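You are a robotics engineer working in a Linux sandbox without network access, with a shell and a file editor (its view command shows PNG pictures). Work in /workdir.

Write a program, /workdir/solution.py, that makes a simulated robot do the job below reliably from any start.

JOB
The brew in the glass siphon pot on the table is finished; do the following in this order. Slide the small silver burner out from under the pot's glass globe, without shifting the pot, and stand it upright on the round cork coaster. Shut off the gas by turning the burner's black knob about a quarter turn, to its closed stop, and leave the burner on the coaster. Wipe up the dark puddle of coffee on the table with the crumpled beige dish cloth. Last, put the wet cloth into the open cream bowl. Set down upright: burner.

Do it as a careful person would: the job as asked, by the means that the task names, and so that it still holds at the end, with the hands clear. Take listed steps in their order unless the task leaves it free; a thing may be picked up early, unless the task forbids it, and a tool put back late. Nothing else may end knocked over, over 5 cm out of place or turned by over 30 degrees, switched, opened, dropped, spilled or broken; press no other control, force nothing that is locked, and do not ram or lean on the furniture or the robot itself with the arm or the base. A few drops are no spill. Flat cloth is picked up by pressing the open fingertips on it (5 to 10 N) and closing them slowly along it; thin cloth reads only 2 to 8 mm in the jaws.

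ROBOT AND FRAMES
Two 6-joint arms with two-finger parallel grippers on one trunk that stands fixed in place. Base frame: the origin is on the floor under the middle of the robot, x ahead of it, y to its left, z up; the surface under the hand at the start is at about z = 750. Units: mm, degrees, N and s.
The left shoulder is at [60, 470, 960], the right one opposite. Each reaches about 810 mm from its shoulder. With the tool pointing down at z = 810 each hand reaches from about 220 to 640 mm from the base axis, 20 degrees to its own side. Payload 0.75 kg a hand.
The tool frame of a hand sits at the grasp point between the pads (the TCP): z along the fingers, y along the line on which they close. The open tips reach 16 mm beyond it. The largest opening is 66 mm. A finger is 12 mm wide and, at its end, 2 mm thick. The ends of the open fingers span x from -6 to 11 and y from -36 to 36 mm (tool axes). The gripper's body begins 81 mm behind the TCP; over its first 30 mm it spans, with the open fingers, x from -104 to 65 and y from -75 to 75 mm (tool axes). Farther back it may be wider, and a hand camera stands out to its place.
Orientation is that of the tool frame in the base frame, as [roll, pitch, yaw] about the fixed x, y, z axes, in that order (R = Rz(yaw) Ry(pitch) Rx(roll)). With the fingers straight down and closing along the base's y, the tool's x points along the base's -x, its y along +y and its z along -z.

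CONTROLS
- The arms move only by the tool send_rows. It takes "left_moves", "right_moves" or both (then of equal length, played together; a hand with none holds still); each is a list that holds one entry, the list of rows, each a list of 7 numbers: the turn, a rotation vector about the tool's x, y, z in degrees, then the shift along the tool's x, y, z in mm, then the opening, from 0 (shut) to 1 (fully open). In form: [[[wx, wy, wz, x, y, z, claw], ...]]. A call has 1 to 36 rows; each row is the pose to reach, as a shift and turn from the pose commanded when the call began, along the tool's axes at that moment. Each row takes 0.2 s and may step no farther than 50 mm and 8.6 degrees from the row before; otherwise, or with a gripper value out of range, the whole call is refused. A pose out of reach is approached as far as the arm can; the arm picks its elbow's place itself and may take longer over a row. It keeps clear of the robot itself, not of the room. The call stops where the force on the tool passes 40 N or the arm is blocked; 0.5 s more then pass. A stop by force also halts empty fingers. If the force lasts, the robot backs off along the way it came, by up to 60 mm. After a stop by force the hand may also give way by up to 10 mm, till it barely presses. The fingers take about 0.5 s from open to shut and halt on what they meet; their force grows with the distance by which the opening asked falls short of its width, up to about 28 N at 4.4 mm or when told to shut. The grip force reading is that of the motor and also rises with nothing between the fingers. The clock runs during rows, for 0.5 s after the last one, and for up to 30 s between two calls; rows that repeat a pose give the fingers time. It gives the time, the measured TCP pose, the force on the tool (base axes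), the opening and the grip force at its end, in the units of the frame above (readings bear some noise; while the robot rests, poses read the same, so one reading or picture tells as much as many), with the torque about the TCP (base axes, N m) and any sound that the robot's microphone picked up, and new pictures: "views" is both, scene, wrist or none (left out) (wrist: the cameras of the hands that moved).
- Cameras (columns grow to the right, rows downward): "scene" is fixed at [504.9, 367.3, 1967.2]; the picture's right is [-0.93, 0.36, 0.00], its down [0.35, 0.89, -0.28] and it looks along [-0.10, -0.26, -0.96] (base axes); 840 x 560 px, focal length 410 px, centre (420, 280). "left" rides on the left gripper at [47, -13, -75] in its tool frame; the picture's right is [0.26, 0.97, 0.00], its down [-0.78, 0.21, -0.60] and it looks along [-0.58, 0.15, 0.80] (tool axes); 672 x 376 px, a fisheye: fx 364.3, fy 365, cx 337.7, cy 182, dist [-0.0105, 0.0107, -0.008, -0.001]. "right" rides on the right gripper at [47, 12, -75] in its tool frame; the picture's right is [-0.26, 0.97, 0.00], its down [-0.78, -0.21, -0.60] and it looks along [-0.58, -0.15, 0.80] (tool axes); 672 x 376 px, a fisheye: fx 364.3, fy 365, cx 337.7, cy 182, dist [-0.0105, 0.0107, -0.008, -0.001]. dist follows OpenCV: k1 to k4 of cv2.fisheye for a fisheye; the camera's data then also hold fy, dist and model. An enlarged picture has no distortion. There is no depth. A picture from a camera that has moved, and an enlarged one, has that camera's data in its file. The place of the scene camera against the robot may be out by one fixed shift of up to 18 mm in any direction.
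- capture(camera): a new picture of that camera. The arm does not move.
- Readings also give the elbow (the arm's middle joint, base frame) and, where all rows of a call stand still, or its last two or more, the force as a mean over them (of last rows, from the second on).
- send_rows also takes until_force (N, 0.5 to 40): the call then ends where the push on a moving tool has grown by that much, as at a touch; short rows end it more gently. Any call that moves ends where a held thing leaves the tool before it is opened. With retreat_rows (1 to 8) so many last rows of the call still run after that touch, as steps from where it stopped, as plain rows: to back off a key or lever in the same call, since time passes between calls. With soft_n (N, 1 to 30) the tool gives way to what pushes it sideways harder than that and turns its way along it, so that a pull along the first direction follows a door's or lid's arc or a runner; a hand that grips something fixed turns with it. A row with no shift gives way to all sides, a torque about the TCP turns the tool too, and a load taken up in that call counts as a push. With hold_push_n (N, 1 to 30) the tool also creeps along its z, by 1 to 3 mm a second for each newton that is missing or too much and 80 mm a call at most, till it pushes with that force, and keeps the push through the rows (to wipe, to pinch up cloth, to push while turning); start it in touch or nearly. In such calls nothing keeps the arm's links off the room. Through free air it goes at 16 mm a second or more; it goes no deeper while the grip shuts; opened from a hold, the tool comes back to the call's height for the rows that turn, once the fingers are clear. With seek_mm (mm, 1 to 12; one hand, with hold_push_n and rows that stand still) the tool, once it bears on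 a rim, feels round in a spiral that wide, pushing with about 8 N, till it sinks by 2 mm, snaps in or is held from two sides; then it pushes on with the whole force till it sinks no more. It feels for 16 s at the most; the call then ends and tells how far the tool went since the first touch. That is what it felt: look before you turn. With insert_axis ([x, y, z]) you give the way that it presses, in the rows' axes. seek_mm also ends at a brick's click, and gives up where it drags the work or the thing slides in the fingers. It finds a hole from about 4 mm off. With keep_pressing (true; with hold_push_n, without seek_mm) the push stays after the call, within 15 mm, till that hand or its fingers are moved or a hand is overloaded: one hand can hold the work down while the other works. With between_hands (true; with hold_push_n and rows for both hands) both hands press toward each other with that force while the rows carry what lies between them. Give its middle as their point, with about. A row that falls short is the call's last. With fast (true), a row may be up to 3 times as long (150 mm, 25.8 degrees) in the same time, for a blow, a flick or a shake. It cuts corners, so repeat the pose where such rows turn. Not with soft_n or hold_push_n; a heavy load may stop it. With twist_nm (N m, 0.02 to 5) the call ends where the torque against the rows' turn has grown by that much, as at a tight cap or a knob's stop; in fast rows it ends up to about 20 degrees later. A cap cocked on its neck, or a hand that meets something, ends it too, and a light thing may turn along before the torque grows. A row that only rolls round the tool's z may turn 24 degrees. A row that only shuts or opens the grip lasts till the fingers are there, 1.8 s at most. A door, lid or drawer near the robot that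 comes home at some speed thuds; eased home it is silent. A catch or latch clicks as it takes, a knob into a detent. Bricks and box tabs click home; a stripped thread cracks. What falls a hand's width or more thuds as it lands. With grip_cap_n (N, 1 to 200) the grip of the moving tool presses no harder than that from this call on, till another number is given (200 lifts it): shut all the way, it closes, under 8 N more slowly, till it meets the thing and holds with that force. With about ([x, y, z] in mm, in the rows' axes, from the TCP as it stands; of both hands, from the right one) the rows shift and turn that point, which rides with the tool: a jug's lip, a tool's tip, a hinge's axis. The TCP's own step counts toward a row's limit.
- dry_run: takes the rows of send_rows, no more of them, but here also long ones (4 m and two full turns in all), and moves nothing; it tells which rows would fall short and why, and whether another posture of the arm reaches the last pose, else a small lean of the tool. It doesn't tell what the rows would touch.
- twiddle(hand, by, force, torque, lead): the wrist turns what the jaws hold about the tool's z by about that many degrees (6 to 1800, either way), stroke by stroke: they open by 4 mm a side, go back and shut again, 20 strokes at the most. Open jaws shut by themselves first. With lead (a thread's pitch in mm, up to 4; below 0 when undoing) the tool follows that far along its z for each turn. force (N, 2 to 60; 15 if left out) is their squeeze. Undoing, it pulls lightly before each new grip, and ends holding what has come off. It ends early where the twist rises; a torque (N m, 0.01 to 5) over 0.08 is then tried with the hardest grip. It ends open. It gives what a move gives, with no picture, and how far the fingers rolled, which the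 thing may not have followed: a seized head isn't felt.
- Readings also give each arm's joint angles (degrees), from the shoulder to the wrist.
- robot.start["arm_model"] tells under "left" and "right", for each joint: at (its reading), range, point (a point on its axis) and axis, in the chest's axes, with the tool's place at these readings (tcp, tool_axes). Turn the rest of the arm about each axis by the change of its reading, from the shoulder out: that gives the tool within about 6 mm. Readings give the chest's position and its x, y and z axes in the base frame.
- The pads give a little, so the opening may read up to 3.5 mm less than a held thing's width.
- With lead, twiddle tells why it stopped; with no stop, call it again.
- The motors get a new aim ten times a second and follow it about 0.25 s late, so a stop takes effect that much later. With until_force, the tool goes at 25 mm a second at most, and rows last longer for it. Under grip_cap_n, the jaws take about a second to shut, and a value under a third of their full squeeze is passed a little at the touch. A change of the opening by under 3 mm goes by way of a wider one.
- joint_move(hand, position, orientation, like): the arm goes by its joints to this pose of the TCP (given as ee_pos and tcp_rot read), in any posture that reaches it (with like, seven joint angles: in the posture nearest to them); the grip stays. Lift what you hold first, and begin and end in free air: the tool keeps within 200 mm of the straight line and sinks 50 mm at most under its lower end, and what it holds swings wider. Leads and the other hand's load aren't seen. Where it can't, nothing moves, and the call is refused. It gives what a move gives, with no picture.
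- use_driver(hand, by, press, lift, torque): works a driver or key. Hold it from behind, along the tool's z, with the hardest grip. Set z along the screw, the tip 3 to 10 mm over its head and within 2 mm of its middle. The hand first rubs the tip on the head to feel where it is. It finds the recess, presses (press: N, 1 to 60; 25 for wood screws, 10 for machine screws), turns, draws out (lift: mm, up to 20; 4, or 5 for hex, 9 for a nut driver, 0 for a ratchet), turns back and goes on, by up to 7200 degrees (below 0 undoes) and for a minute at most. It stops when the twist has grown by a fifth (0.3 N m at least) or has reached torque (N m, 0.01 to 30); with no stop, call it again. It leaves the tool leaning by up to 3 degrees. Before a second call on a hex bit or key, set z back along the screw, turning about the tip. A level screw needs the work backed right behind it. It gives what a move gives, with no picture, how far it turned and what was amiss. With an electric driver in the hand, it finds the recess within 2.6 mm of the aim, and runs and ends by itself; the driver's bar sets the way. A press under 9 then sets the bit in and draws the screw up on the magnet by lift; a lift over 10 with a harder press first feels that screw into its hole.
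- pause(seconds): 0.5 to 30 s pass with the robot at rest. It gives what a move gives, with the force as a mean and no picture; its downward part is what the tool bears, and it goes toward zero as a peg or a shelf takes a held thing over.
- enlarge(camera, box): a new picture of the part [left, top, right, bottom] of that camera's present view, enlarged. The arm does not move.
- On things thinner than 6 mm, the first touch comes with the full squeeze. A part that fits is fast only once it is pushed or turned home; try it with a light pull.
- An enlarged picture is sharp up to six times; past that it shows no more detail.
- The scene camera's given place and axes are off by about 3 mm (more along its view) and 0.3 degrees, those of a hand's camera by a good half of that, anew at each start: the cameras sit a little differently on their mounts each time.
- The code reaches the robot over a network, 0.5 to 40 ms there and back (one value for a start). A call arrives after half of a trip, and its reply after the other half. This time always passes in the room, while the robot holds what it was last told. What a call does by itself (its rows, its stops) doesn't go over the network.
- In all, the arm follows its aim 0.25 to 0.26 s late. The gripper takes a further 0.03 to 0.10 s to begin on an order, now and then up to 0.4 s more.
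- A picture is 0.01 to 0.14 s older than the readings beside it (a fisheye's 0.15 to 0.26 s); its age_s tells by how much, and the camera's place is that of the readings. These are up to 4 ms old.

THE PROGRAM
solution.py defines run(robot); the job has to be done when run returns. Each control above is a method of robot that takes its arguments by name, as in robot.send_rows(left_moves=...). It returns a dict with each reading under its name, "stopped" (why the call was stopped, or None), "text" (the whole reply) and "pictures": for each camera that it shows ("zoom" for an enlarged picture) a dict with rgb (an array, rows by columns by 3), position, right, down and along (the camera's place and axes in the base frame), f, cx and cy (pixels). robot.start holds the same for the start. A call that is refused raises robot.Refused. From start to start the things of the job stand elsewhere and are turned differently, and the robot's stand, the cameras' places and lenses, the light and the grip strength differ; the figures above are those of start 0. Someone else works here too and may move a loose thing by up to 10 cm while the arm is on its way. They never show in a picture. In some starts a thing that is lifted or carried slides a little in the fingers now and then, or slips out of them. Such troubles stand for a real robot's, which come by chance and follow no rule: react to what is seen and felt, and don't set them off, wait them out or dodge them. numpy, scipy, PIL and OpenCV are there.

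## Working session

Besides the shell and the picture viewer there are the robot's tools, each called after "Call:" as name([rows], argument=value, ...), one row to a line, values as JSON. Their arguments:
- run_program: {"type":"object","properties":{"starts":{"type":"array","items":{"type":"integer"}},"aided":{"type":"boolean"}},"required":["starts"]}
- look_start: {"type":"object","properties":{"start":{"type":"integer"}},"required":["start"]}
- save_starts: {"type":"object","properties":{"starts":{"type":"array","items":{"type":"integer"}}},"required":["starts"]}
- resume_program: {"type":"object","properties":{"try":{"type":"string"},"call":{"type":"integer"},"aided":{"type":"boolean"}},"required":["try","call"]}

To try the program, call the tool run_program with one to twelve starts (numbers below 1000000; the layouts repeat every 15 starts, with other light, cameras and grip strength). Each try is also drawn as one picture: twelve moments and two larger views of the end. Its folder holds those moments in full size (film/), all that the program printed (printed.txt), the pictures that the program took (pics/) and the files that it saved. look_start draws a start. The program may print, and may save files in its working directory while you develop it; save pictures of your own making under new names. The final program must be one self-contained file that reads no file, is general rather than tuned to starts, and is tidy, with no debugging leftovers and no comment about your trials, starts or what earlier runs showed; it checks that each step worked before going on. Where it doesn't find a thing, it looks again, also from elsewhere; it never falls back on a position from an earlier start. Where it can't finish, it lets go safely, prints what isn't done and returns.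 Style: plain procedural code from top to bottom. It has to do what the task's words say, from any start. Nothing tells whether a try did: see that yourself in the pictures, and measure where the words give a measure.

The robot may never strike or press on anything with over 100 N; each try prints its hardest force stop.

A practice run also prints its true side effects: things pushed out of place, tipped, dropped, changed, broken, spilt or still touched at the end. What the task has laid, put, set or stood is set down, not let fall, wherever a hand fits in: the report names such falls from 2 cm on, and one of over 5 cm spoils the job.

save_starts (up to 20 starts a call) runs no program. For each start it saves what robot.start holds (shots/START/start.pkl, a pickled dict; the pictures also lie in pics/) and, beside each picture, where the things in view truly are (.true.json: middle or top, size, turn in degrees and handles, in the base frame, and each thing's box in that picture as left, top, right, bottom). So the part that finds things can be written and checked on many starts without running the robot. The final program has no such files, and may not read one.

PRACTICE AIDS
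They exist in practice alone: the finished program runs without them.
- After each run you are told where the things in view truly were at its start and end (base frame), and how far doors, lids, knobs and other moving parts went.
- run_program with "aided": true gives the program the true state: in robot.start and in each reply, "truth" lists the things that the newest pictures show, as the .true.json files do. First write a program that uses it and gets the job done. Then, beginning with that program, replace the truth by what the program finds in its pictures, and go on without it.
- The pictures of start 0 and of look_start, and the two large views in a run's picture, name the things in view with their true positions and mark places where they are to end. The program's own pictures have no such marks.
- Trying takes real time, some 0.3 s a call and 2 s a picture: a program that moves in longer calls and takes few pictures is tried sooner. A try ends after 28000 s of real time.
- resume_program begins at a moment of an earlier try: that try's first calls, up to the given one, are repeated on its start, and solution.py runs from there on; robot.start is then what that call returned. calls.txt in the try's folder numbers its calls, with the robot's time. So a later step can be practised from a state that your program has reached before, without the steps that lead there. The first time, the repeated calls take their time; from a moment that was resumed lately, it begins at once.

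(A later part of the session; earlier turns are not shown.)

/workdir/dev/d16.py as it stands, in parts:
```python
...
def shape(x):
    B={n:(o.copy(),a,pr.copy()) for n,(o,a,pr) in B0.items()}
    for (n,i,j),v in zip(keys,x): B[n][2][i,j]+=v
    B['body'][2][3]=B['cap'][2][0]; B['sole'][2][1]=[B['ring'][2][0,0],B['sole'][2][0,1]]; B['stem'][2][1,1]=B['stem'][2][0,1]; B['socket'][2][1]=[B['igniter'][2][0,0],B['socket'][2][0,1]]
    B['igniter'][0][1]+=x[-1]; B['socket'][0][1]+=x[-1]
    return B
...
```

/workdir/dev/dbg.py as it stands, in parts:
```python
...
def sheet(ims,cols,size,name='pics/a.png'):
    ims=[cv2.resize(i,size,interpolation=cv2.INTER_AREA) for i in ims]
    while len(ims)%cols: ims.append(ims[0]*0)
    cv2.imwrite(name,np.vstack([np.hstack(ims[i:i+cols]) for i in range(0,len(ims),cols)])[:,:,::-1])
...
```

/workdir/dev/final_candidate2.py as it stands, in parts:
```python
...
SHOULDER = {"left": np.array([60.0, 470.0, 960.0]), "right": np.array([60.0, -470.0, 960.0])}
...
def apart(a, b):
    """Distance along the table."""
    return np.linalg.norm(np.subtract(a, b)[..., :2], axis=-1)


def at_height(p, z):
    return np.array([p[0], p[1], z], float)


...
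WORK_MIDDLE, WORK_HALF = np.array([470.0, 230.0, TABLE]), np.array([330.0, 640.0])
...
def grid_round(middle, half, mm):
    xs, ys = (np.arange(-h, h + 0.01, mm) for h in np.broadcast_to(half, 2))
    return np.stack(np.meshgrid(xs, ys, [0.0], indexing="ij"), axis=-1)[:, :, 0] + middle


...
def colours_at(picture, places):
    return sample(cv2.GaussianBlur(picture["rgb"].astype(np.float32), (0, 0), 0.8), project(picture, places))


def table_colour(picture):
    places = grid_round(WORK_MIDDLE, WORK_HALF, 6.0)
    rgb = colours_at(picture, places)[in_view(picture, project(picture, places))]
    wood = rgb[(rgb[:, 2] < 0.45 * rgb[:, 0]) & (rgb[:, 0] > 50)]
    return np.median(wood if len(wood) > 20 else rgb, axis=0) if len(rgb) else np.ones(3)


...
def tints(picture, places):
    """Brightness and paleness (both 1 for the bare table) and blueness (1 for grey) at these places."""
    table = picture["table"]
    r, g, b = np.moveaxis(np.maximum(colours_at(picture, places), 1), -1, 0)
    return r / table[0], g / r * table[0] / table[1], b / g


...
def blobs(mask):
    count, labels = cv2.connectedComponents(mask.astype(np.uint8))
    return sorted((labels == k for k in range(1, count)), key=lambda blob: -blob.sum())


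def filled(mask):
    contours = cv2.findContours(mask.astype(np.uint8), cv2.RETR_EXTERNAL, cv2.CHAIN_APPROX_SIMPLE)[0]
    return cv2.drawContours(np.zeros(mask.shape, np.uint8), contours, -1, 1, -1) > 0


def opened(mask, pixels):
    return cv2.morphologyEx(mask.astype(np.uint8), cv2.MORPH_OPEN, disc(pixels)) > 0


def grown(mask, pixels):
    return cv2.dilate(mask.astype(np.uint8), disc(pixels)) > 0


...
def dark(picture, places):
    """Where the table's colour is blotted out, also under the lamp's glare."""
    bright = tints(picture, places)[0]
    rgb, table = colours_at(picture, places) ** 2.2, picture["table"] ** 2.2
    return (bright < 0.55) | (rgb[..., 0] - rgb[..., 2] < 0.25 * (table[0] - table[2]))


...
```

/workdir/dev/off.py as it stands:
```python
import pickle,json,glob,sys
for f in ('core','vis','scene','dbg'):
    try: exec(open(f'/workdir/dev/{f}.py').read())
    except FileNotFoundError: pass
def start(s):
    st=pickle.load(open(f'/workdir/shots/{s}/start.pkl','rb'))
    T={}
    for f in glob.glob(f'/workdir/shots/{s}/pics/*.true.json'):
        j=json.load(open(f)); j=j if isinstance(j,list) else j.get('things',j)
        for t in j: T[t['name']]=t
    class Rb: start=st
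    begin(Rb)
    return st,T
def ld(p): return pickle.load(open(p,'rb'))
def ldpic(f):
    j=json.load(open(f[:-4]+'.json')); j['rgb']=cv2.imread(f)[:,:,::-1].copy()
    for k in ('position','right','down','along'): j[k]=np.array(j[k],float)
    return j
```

Call:
run_program(starts=[28159,29166,30172,31178,32185,33193,34199])

```text
start 28159: the program ran to its end; ended at 654 s after 294 calls; force stops 0; side effects: rag on the floor; grounds bowl was pushed out of place; picture: runs/031_start28159/film.png
truly, at the start (base frame, mm): butane burner middle [530.0, 80.0, 792.0], turned 180.0 degrees; coaster middle [312.0, 4.0, 753.0], turned -139.0 degrees; gas knob middle [530.0, 117.0, 789.0], turned to 90.0 degrees (shut 0.0, open 120.0); beige dish cloth middle [496.0, 438.0, 761.0], its own corners [[522.0, 416.0, 753.0], [460.0, 305.0, 754.0], [369.0, 523.0, 754.0], [605.0, 537.0, 755.0]], 68% lying open; cream waste bowl middle [358.0, 684.0, 784.0], turned 120.0 degrees; glass brewing chamber middle [530.0, 80.0, 979.0], turned 180.0 degrees; igniter button middle [530.0, 47.0, 795.0], slid to -0.0 (shut 0.0, open 4.0); glass siphon pot middle [554.0, 80.0, 850.0], turned 180.0 degrees; paper towel middle [421.0, -184.0, 753.0], its own corners [[538.0, -154.0, 752.0], [342.0, -105.0, 760.0], [311.0, -215.0, 751.0], [514.0, -265.0, 751.0]], 93% lying open; bamboo stirring paddle middle [477.0, -196.0, 772.0], turned 142.0 degrees; black chamber stand middle [438.0, -214.0, 786.0], turned 180.0 degrees; black coffee scoop middle [370.0, -280.0, 756.0], turned 142.0 degrees; smoked plastic grounds cup middle [259.0, -271.0, 778.0], turned 172.0 degrees
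truly, at the end (base frame, mm): butane burner middle [312.0, -6.0, 798.0], turned -177.0 degrees; coaster middle [311.0, -6.0, 753.0], turned -139.0 degrees; gas knob middle [309.0, 31.0, 795.0], turned to -0.0 degrees (shut 0.0, open 120.0); beige dish cloth middle [85.0, 892.0, 14.0], its own corners [[-52.0, 871.0, 18.0], [153.0, 796.0, 35.0], [150.0, 956.0, 3.0], [180.0, 884.0, 16.0]], 45% lying open; cream waste bowl middle [303.0, 650.0, 784.0], turned -67.0 degrees; black coffee scoop middle [370.0, -280.0, 756.0], turned 142.0 degrees; black chamber stand middle [438.0, -214.0, 786.0], turned 180.0 degrees; bamboo stirring paddle middle [477.0, -196.0, 772.0], turned 142.0 degrees; smoked plastic grounds cup middle [259.0, -271.0, 778.0], turned 172.0 degrees; paper towel middle [421.0, -184.0, 753.0], its own corners [[538.0, -154.0, 752.0], [342.0, -105.0, 760.0], [311.0, -215.0, 751.0], [514.0, -265.0, 751.0]], 93% lying open
truly, parts that move: gas knob turns from 0 (shut) to 120 (open) degrees: 90 at the start, -0 to 90 on the way, -0 at the end; igniter button slides from 0 (shut) to 4 (open) mm: -0 at the start, -0 to -0 on the way, -0 at the end
Stopping: the puddle does not come off. Not done: puddle wiped up; cloth into the bowl; burner left on the coaster.

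start 29166: the program ran to its end; ended at 439 s after 274 calls; force stops 0; side effects: none; picture: runs/031_start29166/film.png
truly, at the start (base frame, mm): butane burner middle [580.0, -20.0, 792.0], turned 180.0 degrees; coaster middle [262.0, -116.0, 753.0], turned -44.0 degrees; gas knob middle [580.0, 17.0, 789.0], turned to 90.0 degrees (shut 0.0, open 120.0); beige dish cloth middle [546.0, 338.0, 761.0], its own corners [[571.0, 316.0, 753.0], [510.0, 205.0, 754.0], [419.0, 423.0, 754.0], [655.0, 437.0, 755.0]], 68% lying open; cream waste bowl middle [264.0, 542.0, 784.0], turned 2.0 degrees; glass brewing chamber middle [580.0, -20.0, 979.0], turned 180.0 degrees; glass siphon pot middle [604.0, -20.0, 850.0], turned 180.0 degrees; igniter button middle [580.0, -53.0, 795.0], slid to -0.0 (shut 0.0, open 4.0); smoked plastic grounds cup middle [309.0, -371.0, 778.0], turned 172.0 degrees; paper towel middle [471.0, -284.0, 753.0], its own corners [[588.0, -254.0, 752.0], [392.0, -205.0, 760.0], [360.0, -315.0, 751.0], [564.0, -365.0, 751.0]], 93% lying open; black chamber stand middle [488.0, -314.0, 786.0], turned 180.0 degrees; black coffee scoop middle [420.0, -380.0, 756.0], turned 142.0 degrees; bamboo stirring paddle middle [527.0, -296.0, 772.0], turned 142.0 degrees
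truly, at the end (base frame, mm): butane burner middle [250.0, -132.0, 798.0], turned 155.0 degrees; coaster middle [248.0, -132.0, 753.0], turned -41.0 degrees; gas knob middle [266.0, -99.0, 795.0], turned to -0.0 degrees (shut 0.0, open 120.0); beige dish cloth middle [262.0, 542.0, 792.0], its own corners [[268.0, 532.0, 760.0], [242.0, 542.0, 761.0], [205.0, 587.0, 825.0], [274.0, 540.0, 761.0]], 16% lying open; cream waste bowl middle [264.0, 542.0, 784.0], turned 2.0 degrees; black coffee scoop middle [420.0, -380.0, 756.0], turned 142.0 degrees; black chamber stand middle [488.0, -314.0, 786.0], turned 180.0 degrees; bamboo stirring paddle middle [527.0, -296.0, 772.0], turned 142.0 degrees; smoked plastic grounds cup middle [309.0, -371.0, 778.0], turned 172.0 degrees; paper towel middle [471.0, -284.0, 753.0], its own corners [[588.0, -254.0, 752.0], [392.0, -205.0, 760.0], [360.0, -315.0, 751.0], [564.0, -365.0, 751.0]], 93% lying open; igniter button middle [237.0, -162.0, 801.0], slid to -0.0 (shut 0.0, open 4.0); glass brewing chamber middle [580.0, -20.0, 979.0], turned 180.0 degrees
truly, parts that move: gas knob turns from 0 (shut) to 120 (open) degrees: 90 at the start, -0 to 90 on the way, -0 at the end; igniter button slides from 0 (shut) to 4 (open) mm: -0 at the start, -0 to -0 on the way, -0 at the end
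The job is done.

start 30172: the program ran to its end; ended at 319 s after 188 calls; force stops 0; side effects: none; picture: runs/031_start30172/film.png
truly, at the start (base frame, mm): butane burner middle [580.0, 30.0, 792.0], turned -180.0 degrees; coaster middle [438.0, -20.0, 753.0], turned 125.0 degrees; beige dish cloth middle [546.0, 389.0, 761.0], its own corners [[571.0, 366.0, 753.0], [509.0, 255.0, 754.0], [419.0, 473.0, 754.0], [655.0, 488.0, 755.0]], 68% lying open; cream waste bowl middle [259.0, 548.0, 784.0], turned 75.0 degrees; glass brewing chamber middle [580.0, 30.0, 979.0], turned 180.0 degrees; igniter button middle [580.0, -3.0, 795.0], slid to -0.0 (shut 0.0, open 4.0); paper towel middle [471.0, -233.0, 753.0], its own corners [[588.0, -204.0, 752.0], [392.0, -155.0, 760.0], [361.0, -265.0, 751.0], [564.0, -315.0, 751.0]], 93% lying open; glass siphon pot middle [604.0, 30.0, 850.0], turned 180.0 degrees; bamboo stirring paddle middle [527.0, -246.0, 772.0], turned 142.0 degrees; black chamber stand middle [488.0, -264.0, 786.0], turned -180.0 degrees; smoked plastic grounds cup middle [309.0, -321.0, 778.0], turned 172.0 degrees; black coffee scoop middle [420.0, -330.0, 756.0], turned 142.0 degrees
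truly, at the end (base frame, mm): butane burner middle [437.0, -11.0, 798.0], turned -144.0 degrees; coaster middle [438.0, -15.0, 753.0], turned 124.0 degrees; gas knob middle [415.0, 19.0, 795.0], turned to 0.0 degrees (shut 0.0, open 120.0); beige dish cloth middle [259.0, 545.0, 789.0], its own corners [[272.0, 544.0, 760.0], [241.0, 528.0, 762.0], [227.0, 565.0, 770.0], [267.0, 564.0, 760.0]], 17% lying open; cream waste bowl middle [259.0, 548.0, 784.0], turned 75.0 degrees; black coffee scoop middle [420.0, -330.0, 756.0], turned 142.0 degrees; black chamber stand middle [488.0, -264.0, 786.0], turned -180.0 degrees; smoked plastic grounds cup middle [309.0, -321.0, 778.0], turned 172.0 degrees; bamboo stirring paddle middle [527.0, -246.0, 772.0], turned 142.0 degrees; paper towel middle [471.0, -233.0, 753.0], its own corners [[588.0, -204.0, 752.0], [392.0, -155.0, 760.0], [361.0, -265.0, 751.0], [564.0, -315.0, 751.0]], 93% lying open; igniter button middle [456.0, -38.0, 801.0], slid to -0.0 (shut 0.0, open 4.0)
truly, parts that move: igniter button slides from 0 (shut) to 4 (open) mm: -0 at the start, -0 to -0 on the way, -0 at the end; gas knob turns from 0 (shut) to 120 (open) degrees: 90 at the start, -0 to 90 on the way, 0 at the end
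The job is done.

start 31178: the program ran to its end; ended at 628 s after 300 calls; force stops 3, the hardest at 40 N; side effects: grounds bowl was pushed out of place; grounds bowl is still touched; picture: runs/031_start31178/film.png
truly, at the start (base frame, mm): butane burner middle [530.0, -20.0, 792.0], turned -180.0 degrees; coaster middle [235.0, -126.0, 753.0], turned -138.0 degrees; gas knob middle [530.0, 17.0, 789.0], turned to 90.0 degrees (shut 0.0, open 120.0); beige dish cloth middle [496.0, 339.0, 761.0], its own corners [[521.0, 316.0, 753.0], [459.0, 205.0, 754.0], [369.0, 423.0, 754.0], [605.0, 438.0, 755.0]], 68% lying open; cream waste bowl middle [398.0, 510.0, 784.0], turned -48.0 degrees; glass brewing chamber middle [530.0, -20.0, 979.0], turned 180.0 degrees; paper towel middle [421.0, -283.0, 753.0], its own corners [[538.0, -254.0, 752.0], [342.0, -205.0, 760.0], [311.0, -315.0, 751.0], [514.0, -365.0, 751.0]], 93% lying open; bamboo stirring paddle middle [477.0, -296.0, 772.0], turned 142.0 degrees; igniter button middle [530.0, -53.0, 795.0], slid to -0.0 (shut 0.0, open 4.0); black chamber stand middle [438.0, -314.0, 786.0], turned -180.0 degrees; glass siphon pot middle [554.0, -20.0, 850.0], turned 180.0 degrees; black coffee scoop middle [370.0, -380.0, 756.0], turned 142.0 degrees; smoked plastic grounds cup middle [259.0, -371.0, 778.0], turned 172.0 degrees
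truly, at the end (base frame, mm): butane burner middle [247.0, -117.0, 798.0], turned 153.0 degrees; coaster middle [236.0, -120.0, 753.0], turned -139.0 degrees; gas knob middle [264.0, -83.0, 795.0], turned to -0.0 degrees (shut 0.0, open 120.0); beige dish cloth middle [366.0, 346.0, 767.0], its own corners [[372.0, 310.0, 753.0], [348.0, 299.0, 753.0], [265.0, 361.0, 753.0], [363.0, 417.0, 755.0]], 31% lying open; cream waste bowl middle [249.0, 437.0, 784.0], turned -104.0 degrees; black chamber stand middle [438.0, -314.0, 786.0], turned -180.0 degrees; bamboo stirring paddle middle [477.0, -296.0, 772.0], turned 142.0 degrees; black coffee scoop middle [370.0, -380.0, 756.0], turned 142.0 degrees; paper towel middle [421.0, -283.0, 753.0], its own corners [[538.0, -254.0, 752.0], [342.0, -205.0, 760.0], [311.0, -315.0, 751.0], [514.0, -365.0, 751.0]], 93% lying open; smoked plastic grounds cup middle [259.0, -371.0, 778.0], turned 172.0 degrees; glass brewing chamber middle [530.0, -20.0, 979.0], turned 180.0 degrees; igniter button middle [232.0, -146.0, 801.0], slid to -0.0 (shut 0.0, open 4.0); mug middle [550.0, 700.0, 797.0], turned -160.0 degrees; glass siphon pot middle [554.0, -20.0, 850.0], turned 180.0 degrees
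truly, parts that move: gas knob turns from 0 (shut) to 120 (open) degrees: 90 at the start, -0 to 90 on the way, -0 at the end; igniter button slides from 0 (shut) to 4 (open) mm: -0 at the start, -0 to -0 on the way, -0 at the end
Stopping: the puddle does not come off. Not done: puddle wiped up; cloth into the bowl; burner left on the coaster.

start 32185: the program ran to its end; ended at 304 s after 185 calls; force stops 0; side effects: none; picture: runs/031_start32185/film.png
truly, at the start (base frame, mm): butane burner middle [580.0, 30.0, 792.0], turned 180.0 degrees; coaster middle [421.0, -68.0, 753.0], turned 53.0 degrees; gas knob middle [580.0, 67.0, 789.0], turned to 90.0 degrees (shut 0.0, open 120.0); beige dish cloth middle [546.0, 388.0, 761.0], its own corners [[572.0, 366.0, 753.0], [510.0, 255.0, 754.0], [419.0, 473.0, 754.0], [655.0, 487.0, 755.0]], 68% lying open; cream waste bowl middle [286.0, 642.0, 784.0], turned 120.0 degrees; glass brewing chamber middle [580.0, 30.0, 979.0], turned 180.0 degrees; glass siphon pot middle [604.0, 30.0, 850.0], turned 180.0 degrees; igniter button middle [580.0, -3.0, 795.0], slid to -0.0 (shut 0.0, open 4.0); smoked plastic grounds cup middle [309.0, -321.0, 778.0], turned 172.0 degrees
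truly, at the end (base frame, mm): butane burner middle [422.0, -62.0, 798.0], turned -147.0 degrees; coaster middle [421.0, -65.0, 753.0], turned 53.0 degrees; gas knob middle [401.0, -31.0, 795.0], turned to -0.0 degrees (shut 0.0, open 120.0); beige dish cloth middle [286.0, 644.0, 791.0], its own corners [[297.0, 641.0, 762.0], [272.0, 620.0, 761.0], [239.0, 658.0, 777.0], [310.0, 674.0, 768.0]], 16% lying open; cream waste bowl middle [286.0, 642.0, 784.0], turned 120.0 degrees; black coffee scoop middle [420.0, -330.0, 756.0], turned 142.0 degrees; black chamber stand middle [488.0, -264.0, 786.0], turned 180.0 degrees; smoked plastic grounds cup middle [309.0, -321.0, 778.0], turned 172.0 degrees; bamboo stirring paddle middle [527.0, -246.0, 772.0], turned 142.0 degrees; paper towel middle [471.0, -234.0, 753.0], its own corners [[588.0, -204.0, 752.0], [392.0, -155.0, 760.0], [360.0, -265.0, 751.0], [564.0, -315.0, 751.0]], 93% lying open; igniter button middle [439.0, -90.0, 801.0], slid to -0.0 (shut 0.0, open 4.0)
truly, parts that move: gas knob turns from 0 (shut) to 120 (open) degrees: 90 at the start, -0 to 90.1 on the way, -0 at the end; igniter button slides from 0 (shut) to 4 (open) mm: -0 at the start, -0 to -0 on the way, -0 at the end
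The job is done.

start 33193: the program ran to its end; ended at 295 s after 179 calls; force stops 0; side effects: none; picture: runs/031_start33193/film.png
truly, at the start (base frame, mm): butane burner middle [580.0, 30.0, 792.0], turned -180.0 degrees; coaster middle [365.0, -7.0, 753.0], turned 39.0 degrees; gas knob middle [580.0, 67.0, 789.0], turned to 90.0 degrees (shut 0.0, open 120.0); beige dish cloth middle [545.0, 389.0, 761.0], its own corners [[571.0, 366.0, 753.0], [509.0, 255.0, 754.0], [424.0, 462.0, 772.0], [652.0, 490.0, 755.0]], 68% lying open; cream waste bowl middle [407.0, 517.0, 784.0], turned 3.0 degrees; glass brewing chamber middle [580.0, 30.0, 979.0], turned 180.0 degrees; paper towel middle [471.0, -233.0, 753.0], its own corners [[588.0, -204.0, 752.0], [392.0, -155.0, 760.0], [361.0, -265.0, 751.0], [564.0, -315.0, 751.0]], 93% lying open; smoked plastic grounds cup middle [309.0, -321.0, 778.0], turned 172.0 degrees; black chamber stand middle [488.0, -264.0, 786.0], turned -180.0 degrees; bamboo stirring paddle middle [527.0, -246.0, 772.0], turned 142.0 degrees; black coffee scoop middle [420.0, -330.0, 756.0], turned 142.0 degrees; igniter button middle [580.0, -3.0, 795.0], slid to -0.0 (shut 0.0, open 4.0); glass siphon pot middle [604.0, 30.0, 850.0], turned 180.0 degrees
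truly, at the end (base frame, mm): butane burner middle [364.0, 5.0, 798.0], turned -159.0 degrees; coaster middle [365.0, -1.0, 753.0], turned 40.0 degrees; gas knob middle [351.0, 40.0, 795.0], turned to 0.0 degrees (shut 0.0, open 120.0); beige dish cloth middle [408.0, 512.0, 790.0], its own corners [[412.0, 504.0, 760.0], [381.0, 495.0, 763.0], [399.0, 531.0, 761.0], [403.0, 543.0, 761.0]], 19% lying open; cream waste bowl middle [407.0, 517.0, 784.0], turned 3.0 degrees; black coffee scoop middle [420.0, -330.0, 756.0], turned 142.0 degrees; black chamber stand middle [488.0, -264.0, 786.0], turned -180.0 degrees; smoked plastic grounds cup middle [309.0, -321.0, 778.0], turned 172.0 degrees; bamboo stirring paddle middle [527.0, -246.0, 772.0], turned 142.0 degrees; paper towel middle [471.0, -233.0, 753.0], its own corners [[588.0, -204.0, 752.0], [392.0, -155.0, 760.0], [361.0, -265.0, 751.0], [564.0, -315.0, 751.0]], 93% lying open; igniter button middle [376.0, -26.0, 801.0], slid to -0.0 (shut 0.0, open 4.0); glass brewing chamber middle [580.0, 30.0, 979.0], turned 180.0 degrees
truly, parts that move: gas knob turns from 0 (shut) to 120 (open) degrees: 90 at the start, -0 to 90 on the way, 0 at the end; igniter button slides from 0 (shut) to 4 (open) mm: -0 at the start, -0 to -0 on the way, -0 at the end
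The job is done.

start 34199: the program ran to its end; ended at 395 s after 237 calls; force stops 0; side effects: none; picture: runs/031_start34199/film.png
truly, at the start (base frame, mm): butane burner middle [580.0, 30.0, 792.0], turned -180.0 degrees; coaster middle [267.0, -107.0, 753.0], turned -131.0 degrees; beige dish cloth middle [546.0, 389.0, 761.0], its own corners [[571.0, 366.0, 753.0], [509.0, 255.0, 754.0], [419.0, 473.0, 754.0], [655.0, 488.0, 755.0]], 68% lying open; cream waste bowl middle [269.0, 564.0, 784.0], turned -92.0 degrees; glass brewing chamber middle [580.0, 30.0, 979.0], turned 180.0 degrees; paper towel middle [471.0, -233.0, 753.0], its own corners [[588.0, -204.0, 752.0], [392.0, -155.0, 760.0], [361.0, -265.0, 751.0], [564.0, -315.0, 751.0]], 93% lying open; igniter button middle [580.0, -3.0, 795.0], slid to -0.0 (shut 0.0, open 4.0); black chamber stand middle [488.0, -264.0, 786.0], turned -180.0 degrees; glass siphon pot middle [604.0, 30.0, 850.0], turned 180.0 degrees; bamboo stirring paddle middle [527.0, -246.0, 772.0], turned 142.0 degrees; smoked plastic grounds cup middle [309.0, -321.0, 778.0], turned 172.0 degrees; black coffee scoop middle [420.0, -330.0, 756.0], turned 142.0 degrees
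truly, at the end (base frame, mm): butane burner middle [274.0, -101.0, 798.0], turned 160.0 degrees; coaster middle [265.0, -105.0, 753.0], turned -131.0 degrees; gas knob middle [287.0, -66.0, 795.0], turned to 0.3 degrees (shut 0.0, open 120.0); beige dish cloth middle [273.0, 568.0, 790.0], its own corners [[286.0, 537.0, 761.0], [263.0, 543.0, 761.0], [216.0, 563.0, 781.0], [300.0, 600.0, 775.0]], 18% lying open; cream waste bowl middle [269.0, 564.0, 784.0], turned -92.0 degrees; black coffee scoop middle [420.0, -330.0, 756.0], turned 142.0 degrees; black chamber stand middle [488.0, -264.0, 786.0], turned -180.0 degrees; smoked plastic grounds cup middle [309.0, -321.0, 778.0], turned 172.0 degrees; bamboo stirring paddle middle [527.0, -246.0, 772.0], turned 142.0 degrees; paper towel middle [471.0, -233.0, 753.0], its own corners [[588.0, -204.0, 752.0], [392.0, -155.0, 760.0], [361.0, -265.0, 751.0], [564.0, -315.0, 751.0]], 93% lying open; igniter button middle [263.0, -132.0, 801.0], slid to -0.0 (shut 0.0, open 4.0)
truly, parts that move: igniter button slides from 0 (shut) to 4 (open) mm: -0 at the start, -0 to -0 on the way, -0 at the end; gas knob turns from 0 (shut) to 120 (open) degrees: 90 at the start, -0 to 90 on the way, 0.3 at the end
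The job is done.
```

View /workdir/runs/031_start28159/film.png

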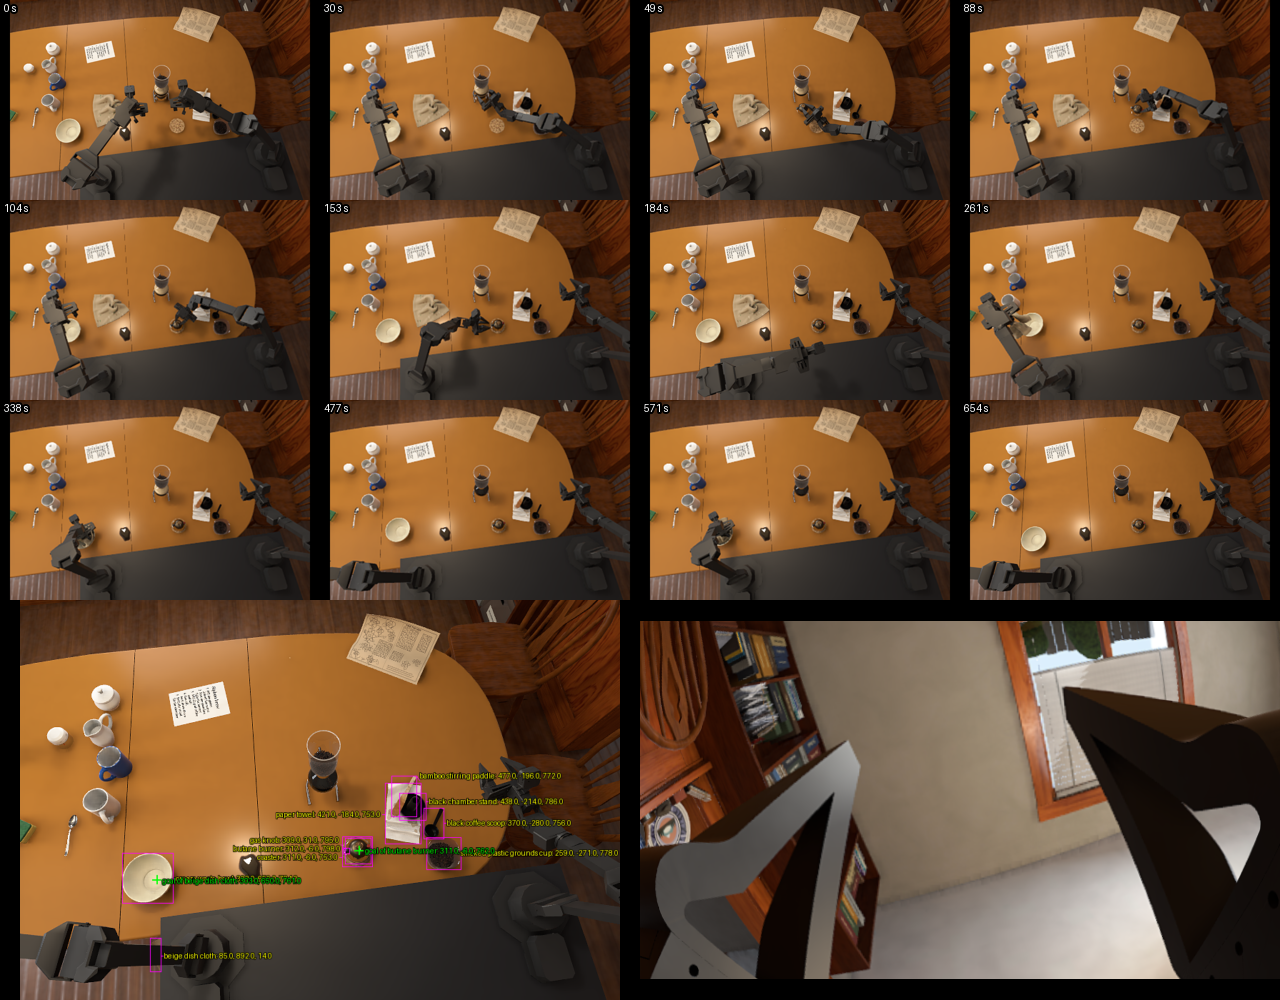

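View /workdir/runs/031_start31178/film.png

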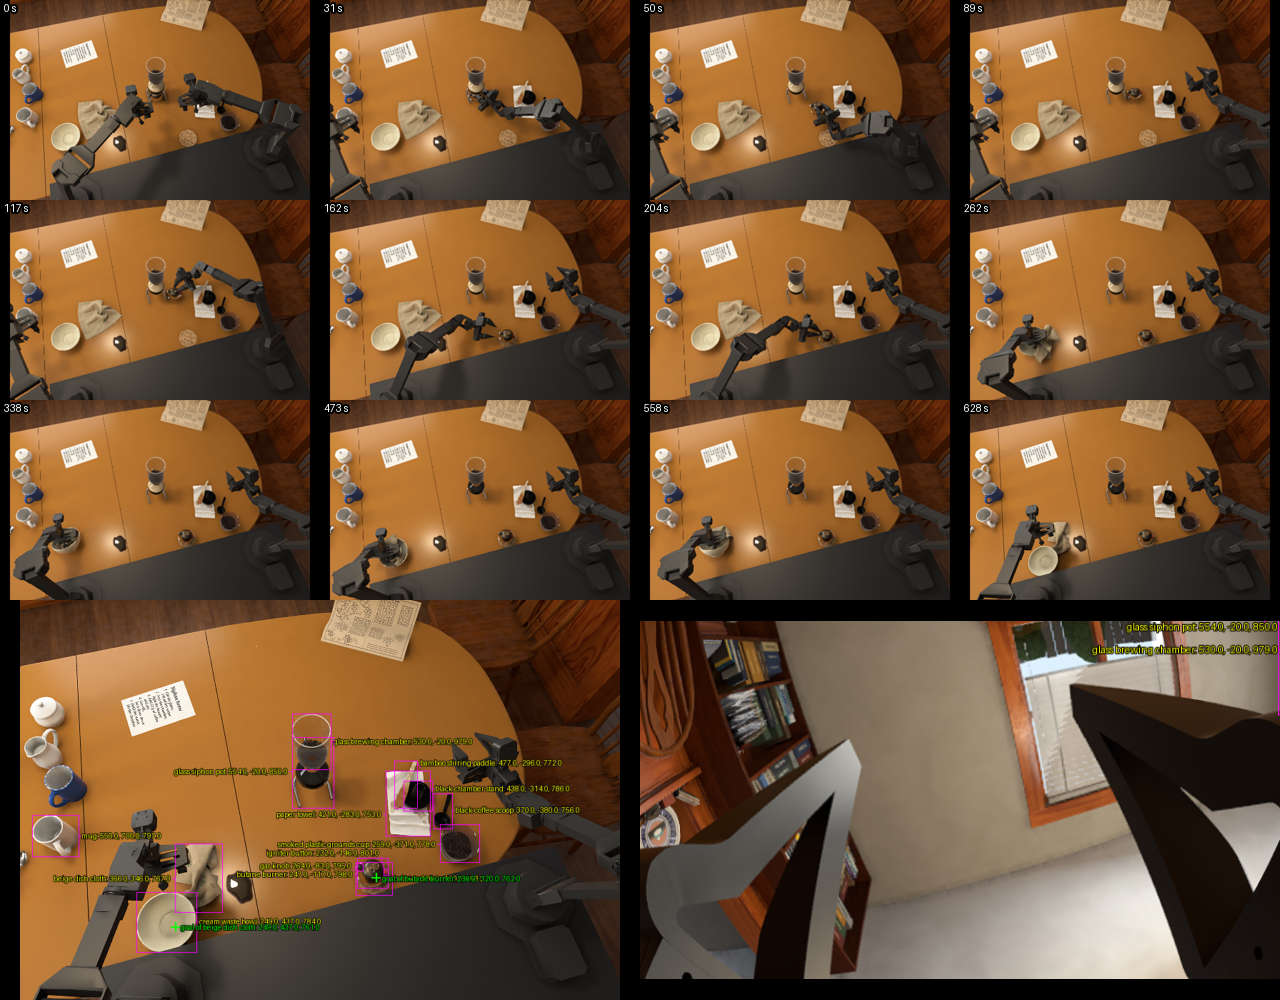

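```bash
cd /workdir; ls runs/031_start28159/pics | tr '\n' ' '; echo; ls runs/031_start31178/pics | tr '\n' ' '; grep -n -E 'capture|enlarge' runs/031_start28159/calls.txt | tail -16 | cut -c1-120
```

```text
000_left.json 000_left.png 000_right.json 000_right.png 000_scene.json 000_scene.png 001_zoom.json 001_zoom.png 002_zoom.json 002_zoom.png 006_scene.json 006_scene.png 007_zoom.json 007_zoom.png 008_scene.json 008_scene.png 009_zoom.json 009_zoom.png 012_zoom.json 012_zoom.png 018_zoom.json 018_zoom.png 022_zoom.json 022_zoom.png 027_zoom.json 027_zoom.png 039_scene.json 039_scene.png 061_zoom.json 061_zoom.png 065_zoom.json 065_zoom.png 066_zoom.json 066_zoom.png 069_zoom.json 069_zoom.png 071_zoom.json 071_zoom.png 074_zoom.json 074_zoom.png 078_scene.json 078_scene.png 081_zoom.json 081_zoom.png 093_zoom.json 093_zoom.png 099_zoom.json 099_zoom.png 102_zoom.json 102_zoom.png 103_zoom.json 103_zoom.png 116_zoom.json 116_zoom.png 120_zoom.json 120_zoom.png 128_zoom.json 128_zoom.png 129_zoom.json 129_zoom.png 144_zoom.json 144_zoom.png 148_zoom.json 148_zoom.png 157_zoom.json 157_zoom.png 158_zoom.json 158_zoom.png 162_zoom.json 162_zoom.png 163_scene.json 163_scene.png 165_scene.json 165_scene.png 167_left.json 167_left.png 171_left.json 171_left.png 206_zoom.json 206_zoom.png 225_zoom.json 225_zoom.png 244_zoom.json 244_zoom.png 262_zoom.json 262_zoom.png 281_zoom.json 281_zoom.png 298_zoom.json 298_zoom.png 317_zoom.json 317_zoom.png 335_zoom.json 335_zoom.png 
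000_left.json 000_left.png 000_right.json 000_right.png 000_scene.json 000_scene.png 001_zoom.json 001_zoom.png 002_zoom.json 002_zoom.png 006_scene.json 006_scene.png 007_zoom.json 007_zoom.png 008_scene.json 008_scene.png 009_zoom.json 009_zoom.png 012_zoom.json 012_zoom.png 015_zoom.json 015_zoom.png 018_zoom.json 018_zoom.png 022_zoom.json 022_zoom.png 034_scene.json 034_scene.png 057_zoom.json 057_zoom.png 061_zoom.json 061_zoom.png 064_zoom.json 064_zoom.png 067_zoom.json 067_zoom.png 068_zoom.json 068_zoom.png 071_zoom.json 071_zoom.png 075_zoom.json 075_zoom.png 076_zoom.json 076_zoom.png 082_zoom.json 082_zoom.png 084_zoom.json 084_zoom.png 086_zoom.json 086_zoom.png 090_scene.json 090_scene.png 093_zoom.json 093_zoom.png 098_zoom.json 098_zoom.png 110_zoom.json 110_zoom.png 116_zoom.json 116_zoom.png 119_zoom.json 119_zoom.png 120_zoom.json 120_zoom.png 135_zoom.json 135_zoom.png 139_zoom.json 139_zoom.png 147_zoom.json 147_zoom.png 148_zoom.json 148_zoom.png 162_zoom.json 162_zoom.png 165_zoom.json 165_zoom.png 173_zoom.json 173_zoom.png 174_zoom.json 174_zoom.png 179_zoom.json 179_zoom.png 180_scene.json 180_scene.png 182_scene.json 182_scene.png 184_left.json 184_left.png 187_left.json 187_left.png 219_zoom.json 219_zoom.png 240_zoom.json 240_zoom.png 261_zoom.json 261_zoom.png 281_zoom.json 281_zoom.png 299_zoom.json 299_zoom.png 126:126 159.4 s enlarge
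133:133 173.7 s enlarge
134:134 174.8 s enlarge
138:138 182.0 s enlarge
139:139 183.2 s capture
141:141 184.4 s capture
143:143 189.8 s capture
146:146 194.5 s capture
177:177 256.8 s enlarge
193:193 308.2 s enlarge
209:209 364.2 s enlarge
225:225 420.0 s enlarge
241:241 476.8 s enlarge
257:257 532.6 s enlarge
274:274 591.9 s enlarge
290:290 648.5 s enlarge
```

```bash
cd /workdir; cat > dev/d24.py <<'E'
exec(open('/workdir/dev/off.py').read()); exec(open('/workdir/dev/job.py').read())
ims=[]
for f,s in (('031_start28159/pics/163_scene.png',4),('031_start31178/pics/180_scene.png',8)):
    st,T=start(s); p=ldpic('/workdir/runs/'+f); p['table']=table_colour(p)
    arm_cover=lambda picture,places: np.zeros(places.shape[:-1],bool)
    pot=at_height(T['glass brewing chamber']['centre'],750); site=pot+[-226,268,0]
    places = grid_round(WORK_MIDDLE, WORK_HALF, 3.0); bright,pale,blue=tints(p,places)
    print(f,'table',p['table'],'site',site)
    for blob in blobs(opened(filled(opened(dark(p, places), 3)), 5)):
        m=places[blob].mean(axis=0)
        if 300<blob.sum()*9 and apart(m,SHOULDER['left'])<650 and m[0]>200:
            rim = grown(blob, 11) & ~grown(blob, 5)
            print('  ',m.round(),blob.sum()*9,'bare %.2f'%np.mean((bright[rim] > 0.6) & (blue[rim] < 0.86)),'share %.2f'%np.mean((blue[blob] < 1.0) & (bright[blob] < 0.55)),'bright',np.percentile(bright[blob],[10,50,90]).round(2).tolist(),'blue',np.percentile(blue[blob],[10,50,90]).round(2).tolist())
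    g=grid_round(site+[40,130,0],[160,260],1.0)
    im=np.clip(colours_at(p,g),0,255).astype(np.uint8); d=dark(p,g); im2=im.copy(); im2[d]=(0,0,255)
    ims+=[np.ascontiguousarray(im[::-1,::-1]),np.ascontiguousarray(im2[::-1,::-1])]
sheet(ims,2,(620,380),'/workdir/pics/a.png')
E
python3 dev/d24.py
```

```text
031_start28159/pics/163_scene.png table [161.2  95.8  40.3] site [304. 348. 750.]
   [306. 346. 750.] 3555 bare 0.86 share 0.97 bright [0.24, 0.36, 0.47] blue [0.59, 0.69, 0.79]
   [316. -10. 750.] 2070 bare 0.68 share 0.97 bright [0.18, 0.31, 0.51] blue [0.28, 0.59, 0.82]
   [327. 643. 750.] 945 bare 0.84 share 1.00 bright [0.4, 0.47, 0.53] blue [0.2, 0.27, 0.31]
   [291. -40. 750.] 936 bare 0.70 share 0.99 bright [0.34, 0.44, 0.53] blue [0.38, 0.44, 0.59]
   [511.  25. 750.] 333 bare 0.77 share 0.92 bright [0.47, 0.51, 0.54] blue [0.38, 0.52, 0.79]
031_start31178/pics/180_scene.png table [171.4 118.2  52. ] site [304. 248. 750.]
   [202. 129. 750.] 118692 bare 0.97 share 0.90 bright [0.19, 0.37, 0.52] blue [0.72, 0.92, 0.99]
   [616. 762. 750.] 6750 bare 0.95 share 0.01 bright [0.62, 0.78, 1.16] blue [0.92, 0.94, 0.97]
   [556. 852. 750.] 1476 bare 1.00 share 0.16 bright [0.49, 0.85, 1.2] blue [0.86, 0.94, 0.99]
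   [373. 477. 750.] 1404 bare 0.57 share 1.00 bright [0.39, 0.47, 0.53] blue [0.27, 0.33, 0.35]
   [515. 323. 750.] 441 bare 0.97 share 0.67 bright [0.36, 0.49, 0.63] blue [0.68, 0.76, 0.78]
```

View /workdir/pics/a.png

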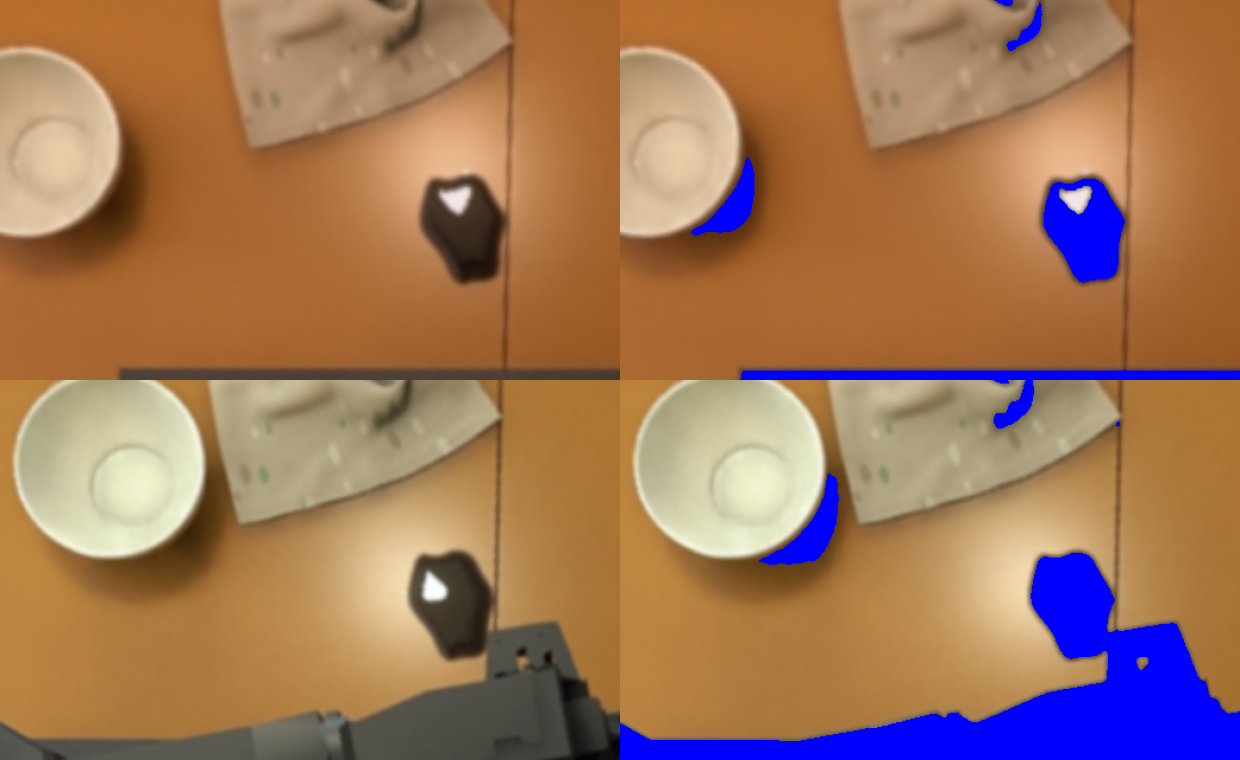

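```bash
cd /workdir; ls dev | head -100; wc -l dev/{head,core,vis,scene,job}.py; cat dev/mk.sh; cat dev/off.py; cat dev/d24.py
```

```text
c1.py
c10.py
c11.py
c12.py
c13.py
c14.py
c15.py
c2.py
c3.py
c4.py
c5.py
c6.py
c7.py
c8.py
c9.py
core.py
d1.py
d10.py
d11.py
d12.py
d13.py
d14.py
d15.py
d16.py
d17.py
d18.py
d19.py
d2.py
d20.py
d21.py
d22.py
d23.py
d24.py
d3.py
d4.py
d5.py
d6.py
d7.py
d8.py
d9.py
dbg.py
e1.py
e2.py
e3.py
e4.py
e5.py
e6.py
e7.py
e8.py
ends.py
f1.py
f2.py
final_candidate1.py
final_candidate2.py
fit0.py
h1.py
h2.py
h3.py
head.py
job.py
job_old.py
k1.py
kin.py
lay.py
lib0.py
log.py
m1.py
mk.sh
mont.py
off.py
scene.py
shape.pkl
sum.py
v1.py
vis.py
vis_old.py
x1.py
x2.py
x3.py
    6 dev/head.py
  240 dev/core.py
  330 dev/vis.py
  302 dev/scene.py
  675 dev/job.py
 1553 total
#!/bin/bash
cd /workdir
if [ "$1" = final ]; then cat dev/head.py dev/core.py dev/vis.py dev/scene.py dev/job.py > solution.py
else cat dev/core.py dev/vis.py dev/scene.py dev/job.py dev/dbg.py dev/log.py $1 > solution.py; fi
python3 -c "import ast;ast.parse(open('solution.py').read())" && wc -l solution.py; date
import pickle,json,glob,sys
for f in ('core','vis','scene','dbg'):
    try: exec(open(f'/workdir/dev/{f}.py').read())
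    except FileNotFoundError: pass
def start(s):
    st=pickle.load(open(f'/workdir/shots/{s}/start.pkl','rb'))
    T={}
    for f in glob.glob(f'/workdir/shots/{s}/pics/*.true.json'):
        j=json.load(open(f)); j=j if isinstance(j,list) else j.get('things',j)
        for t in j: T[t['name']]=t
    class Rb: start=st
    begin(Rb)
    return st,T
def ld(p): return pickle.load(open(p,'rb'))
def ldpic(f):
    j=json.load(open(f[:-4]+'.json')); j['rgb']=cv2.imread(f)[:,:,::-1].copy()
    for k in ('position','right','down','along'): j[k]=np.array(j[k],float)
    return j
exec(open('/workdir/dev/off.py').read()); exec(open('/workdir/dev/job.py').read())
ims=[]
for f,s in (('031_start28159/pics/163_scene.png',4),('031_start31178/pics/180_scene.png',8)):
    st,T=start(s); p=ldpic('/workdir/runs/'+f); p['table']=table_colour(p)
    arm_cover=lambda picture,places: np.zeros(places.shape[:-1],bool)
    pot=at_height(T['glass brewing chamber']['centre'],750); site=pot+[-226,268,0]
    places = grid_round(WORK_MIDDLE, WORK_HALF, 3.0); bright,pale,blue=tints(p,places)
    print(f,'table',p['table'],'site',site)
    for blob in blobs(opened(filled(opened(dark(p, places), 3)), 5)):
        m=places[blob].mean(axis=0)
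        if 300<blob.sum()*9 and apart(m,SHOULDER['left'])<650 and m[0]>200:
            rim = grown(blob, 11) & ~grown(blob, 5)
            print('  ',m.round(),blob.sum()*9,'bare %.2f'%np.mean((bright[rim] > 0.6) & (blue[rim] < 0.86)),'share %.2f'%np.mean((blue[blob] < 1.0) & (bright[blob] < 0.55)),'bright',np.percentile(bright[blob],[10,50,90]).round(2).tolist(),'blue',np.percentile(blue[blob],[10,50,90]).round(2).tolist())
    g=grid_round(site+[40,130,0],[160,260],1.0)
    im=np.clip(colours_at(p,g),0,255).astype(np.uint8); d=dark(p,g); im2=im.copy(); im2[d]=(0,0,255)
    ims+=[np.ascontiguousarray(im[::-1,::-1]),np.ascontiguousarray(im2[::-1,::-1])]
sheet(ims,2,(620,380),'/workdir/pics/a.png')
```

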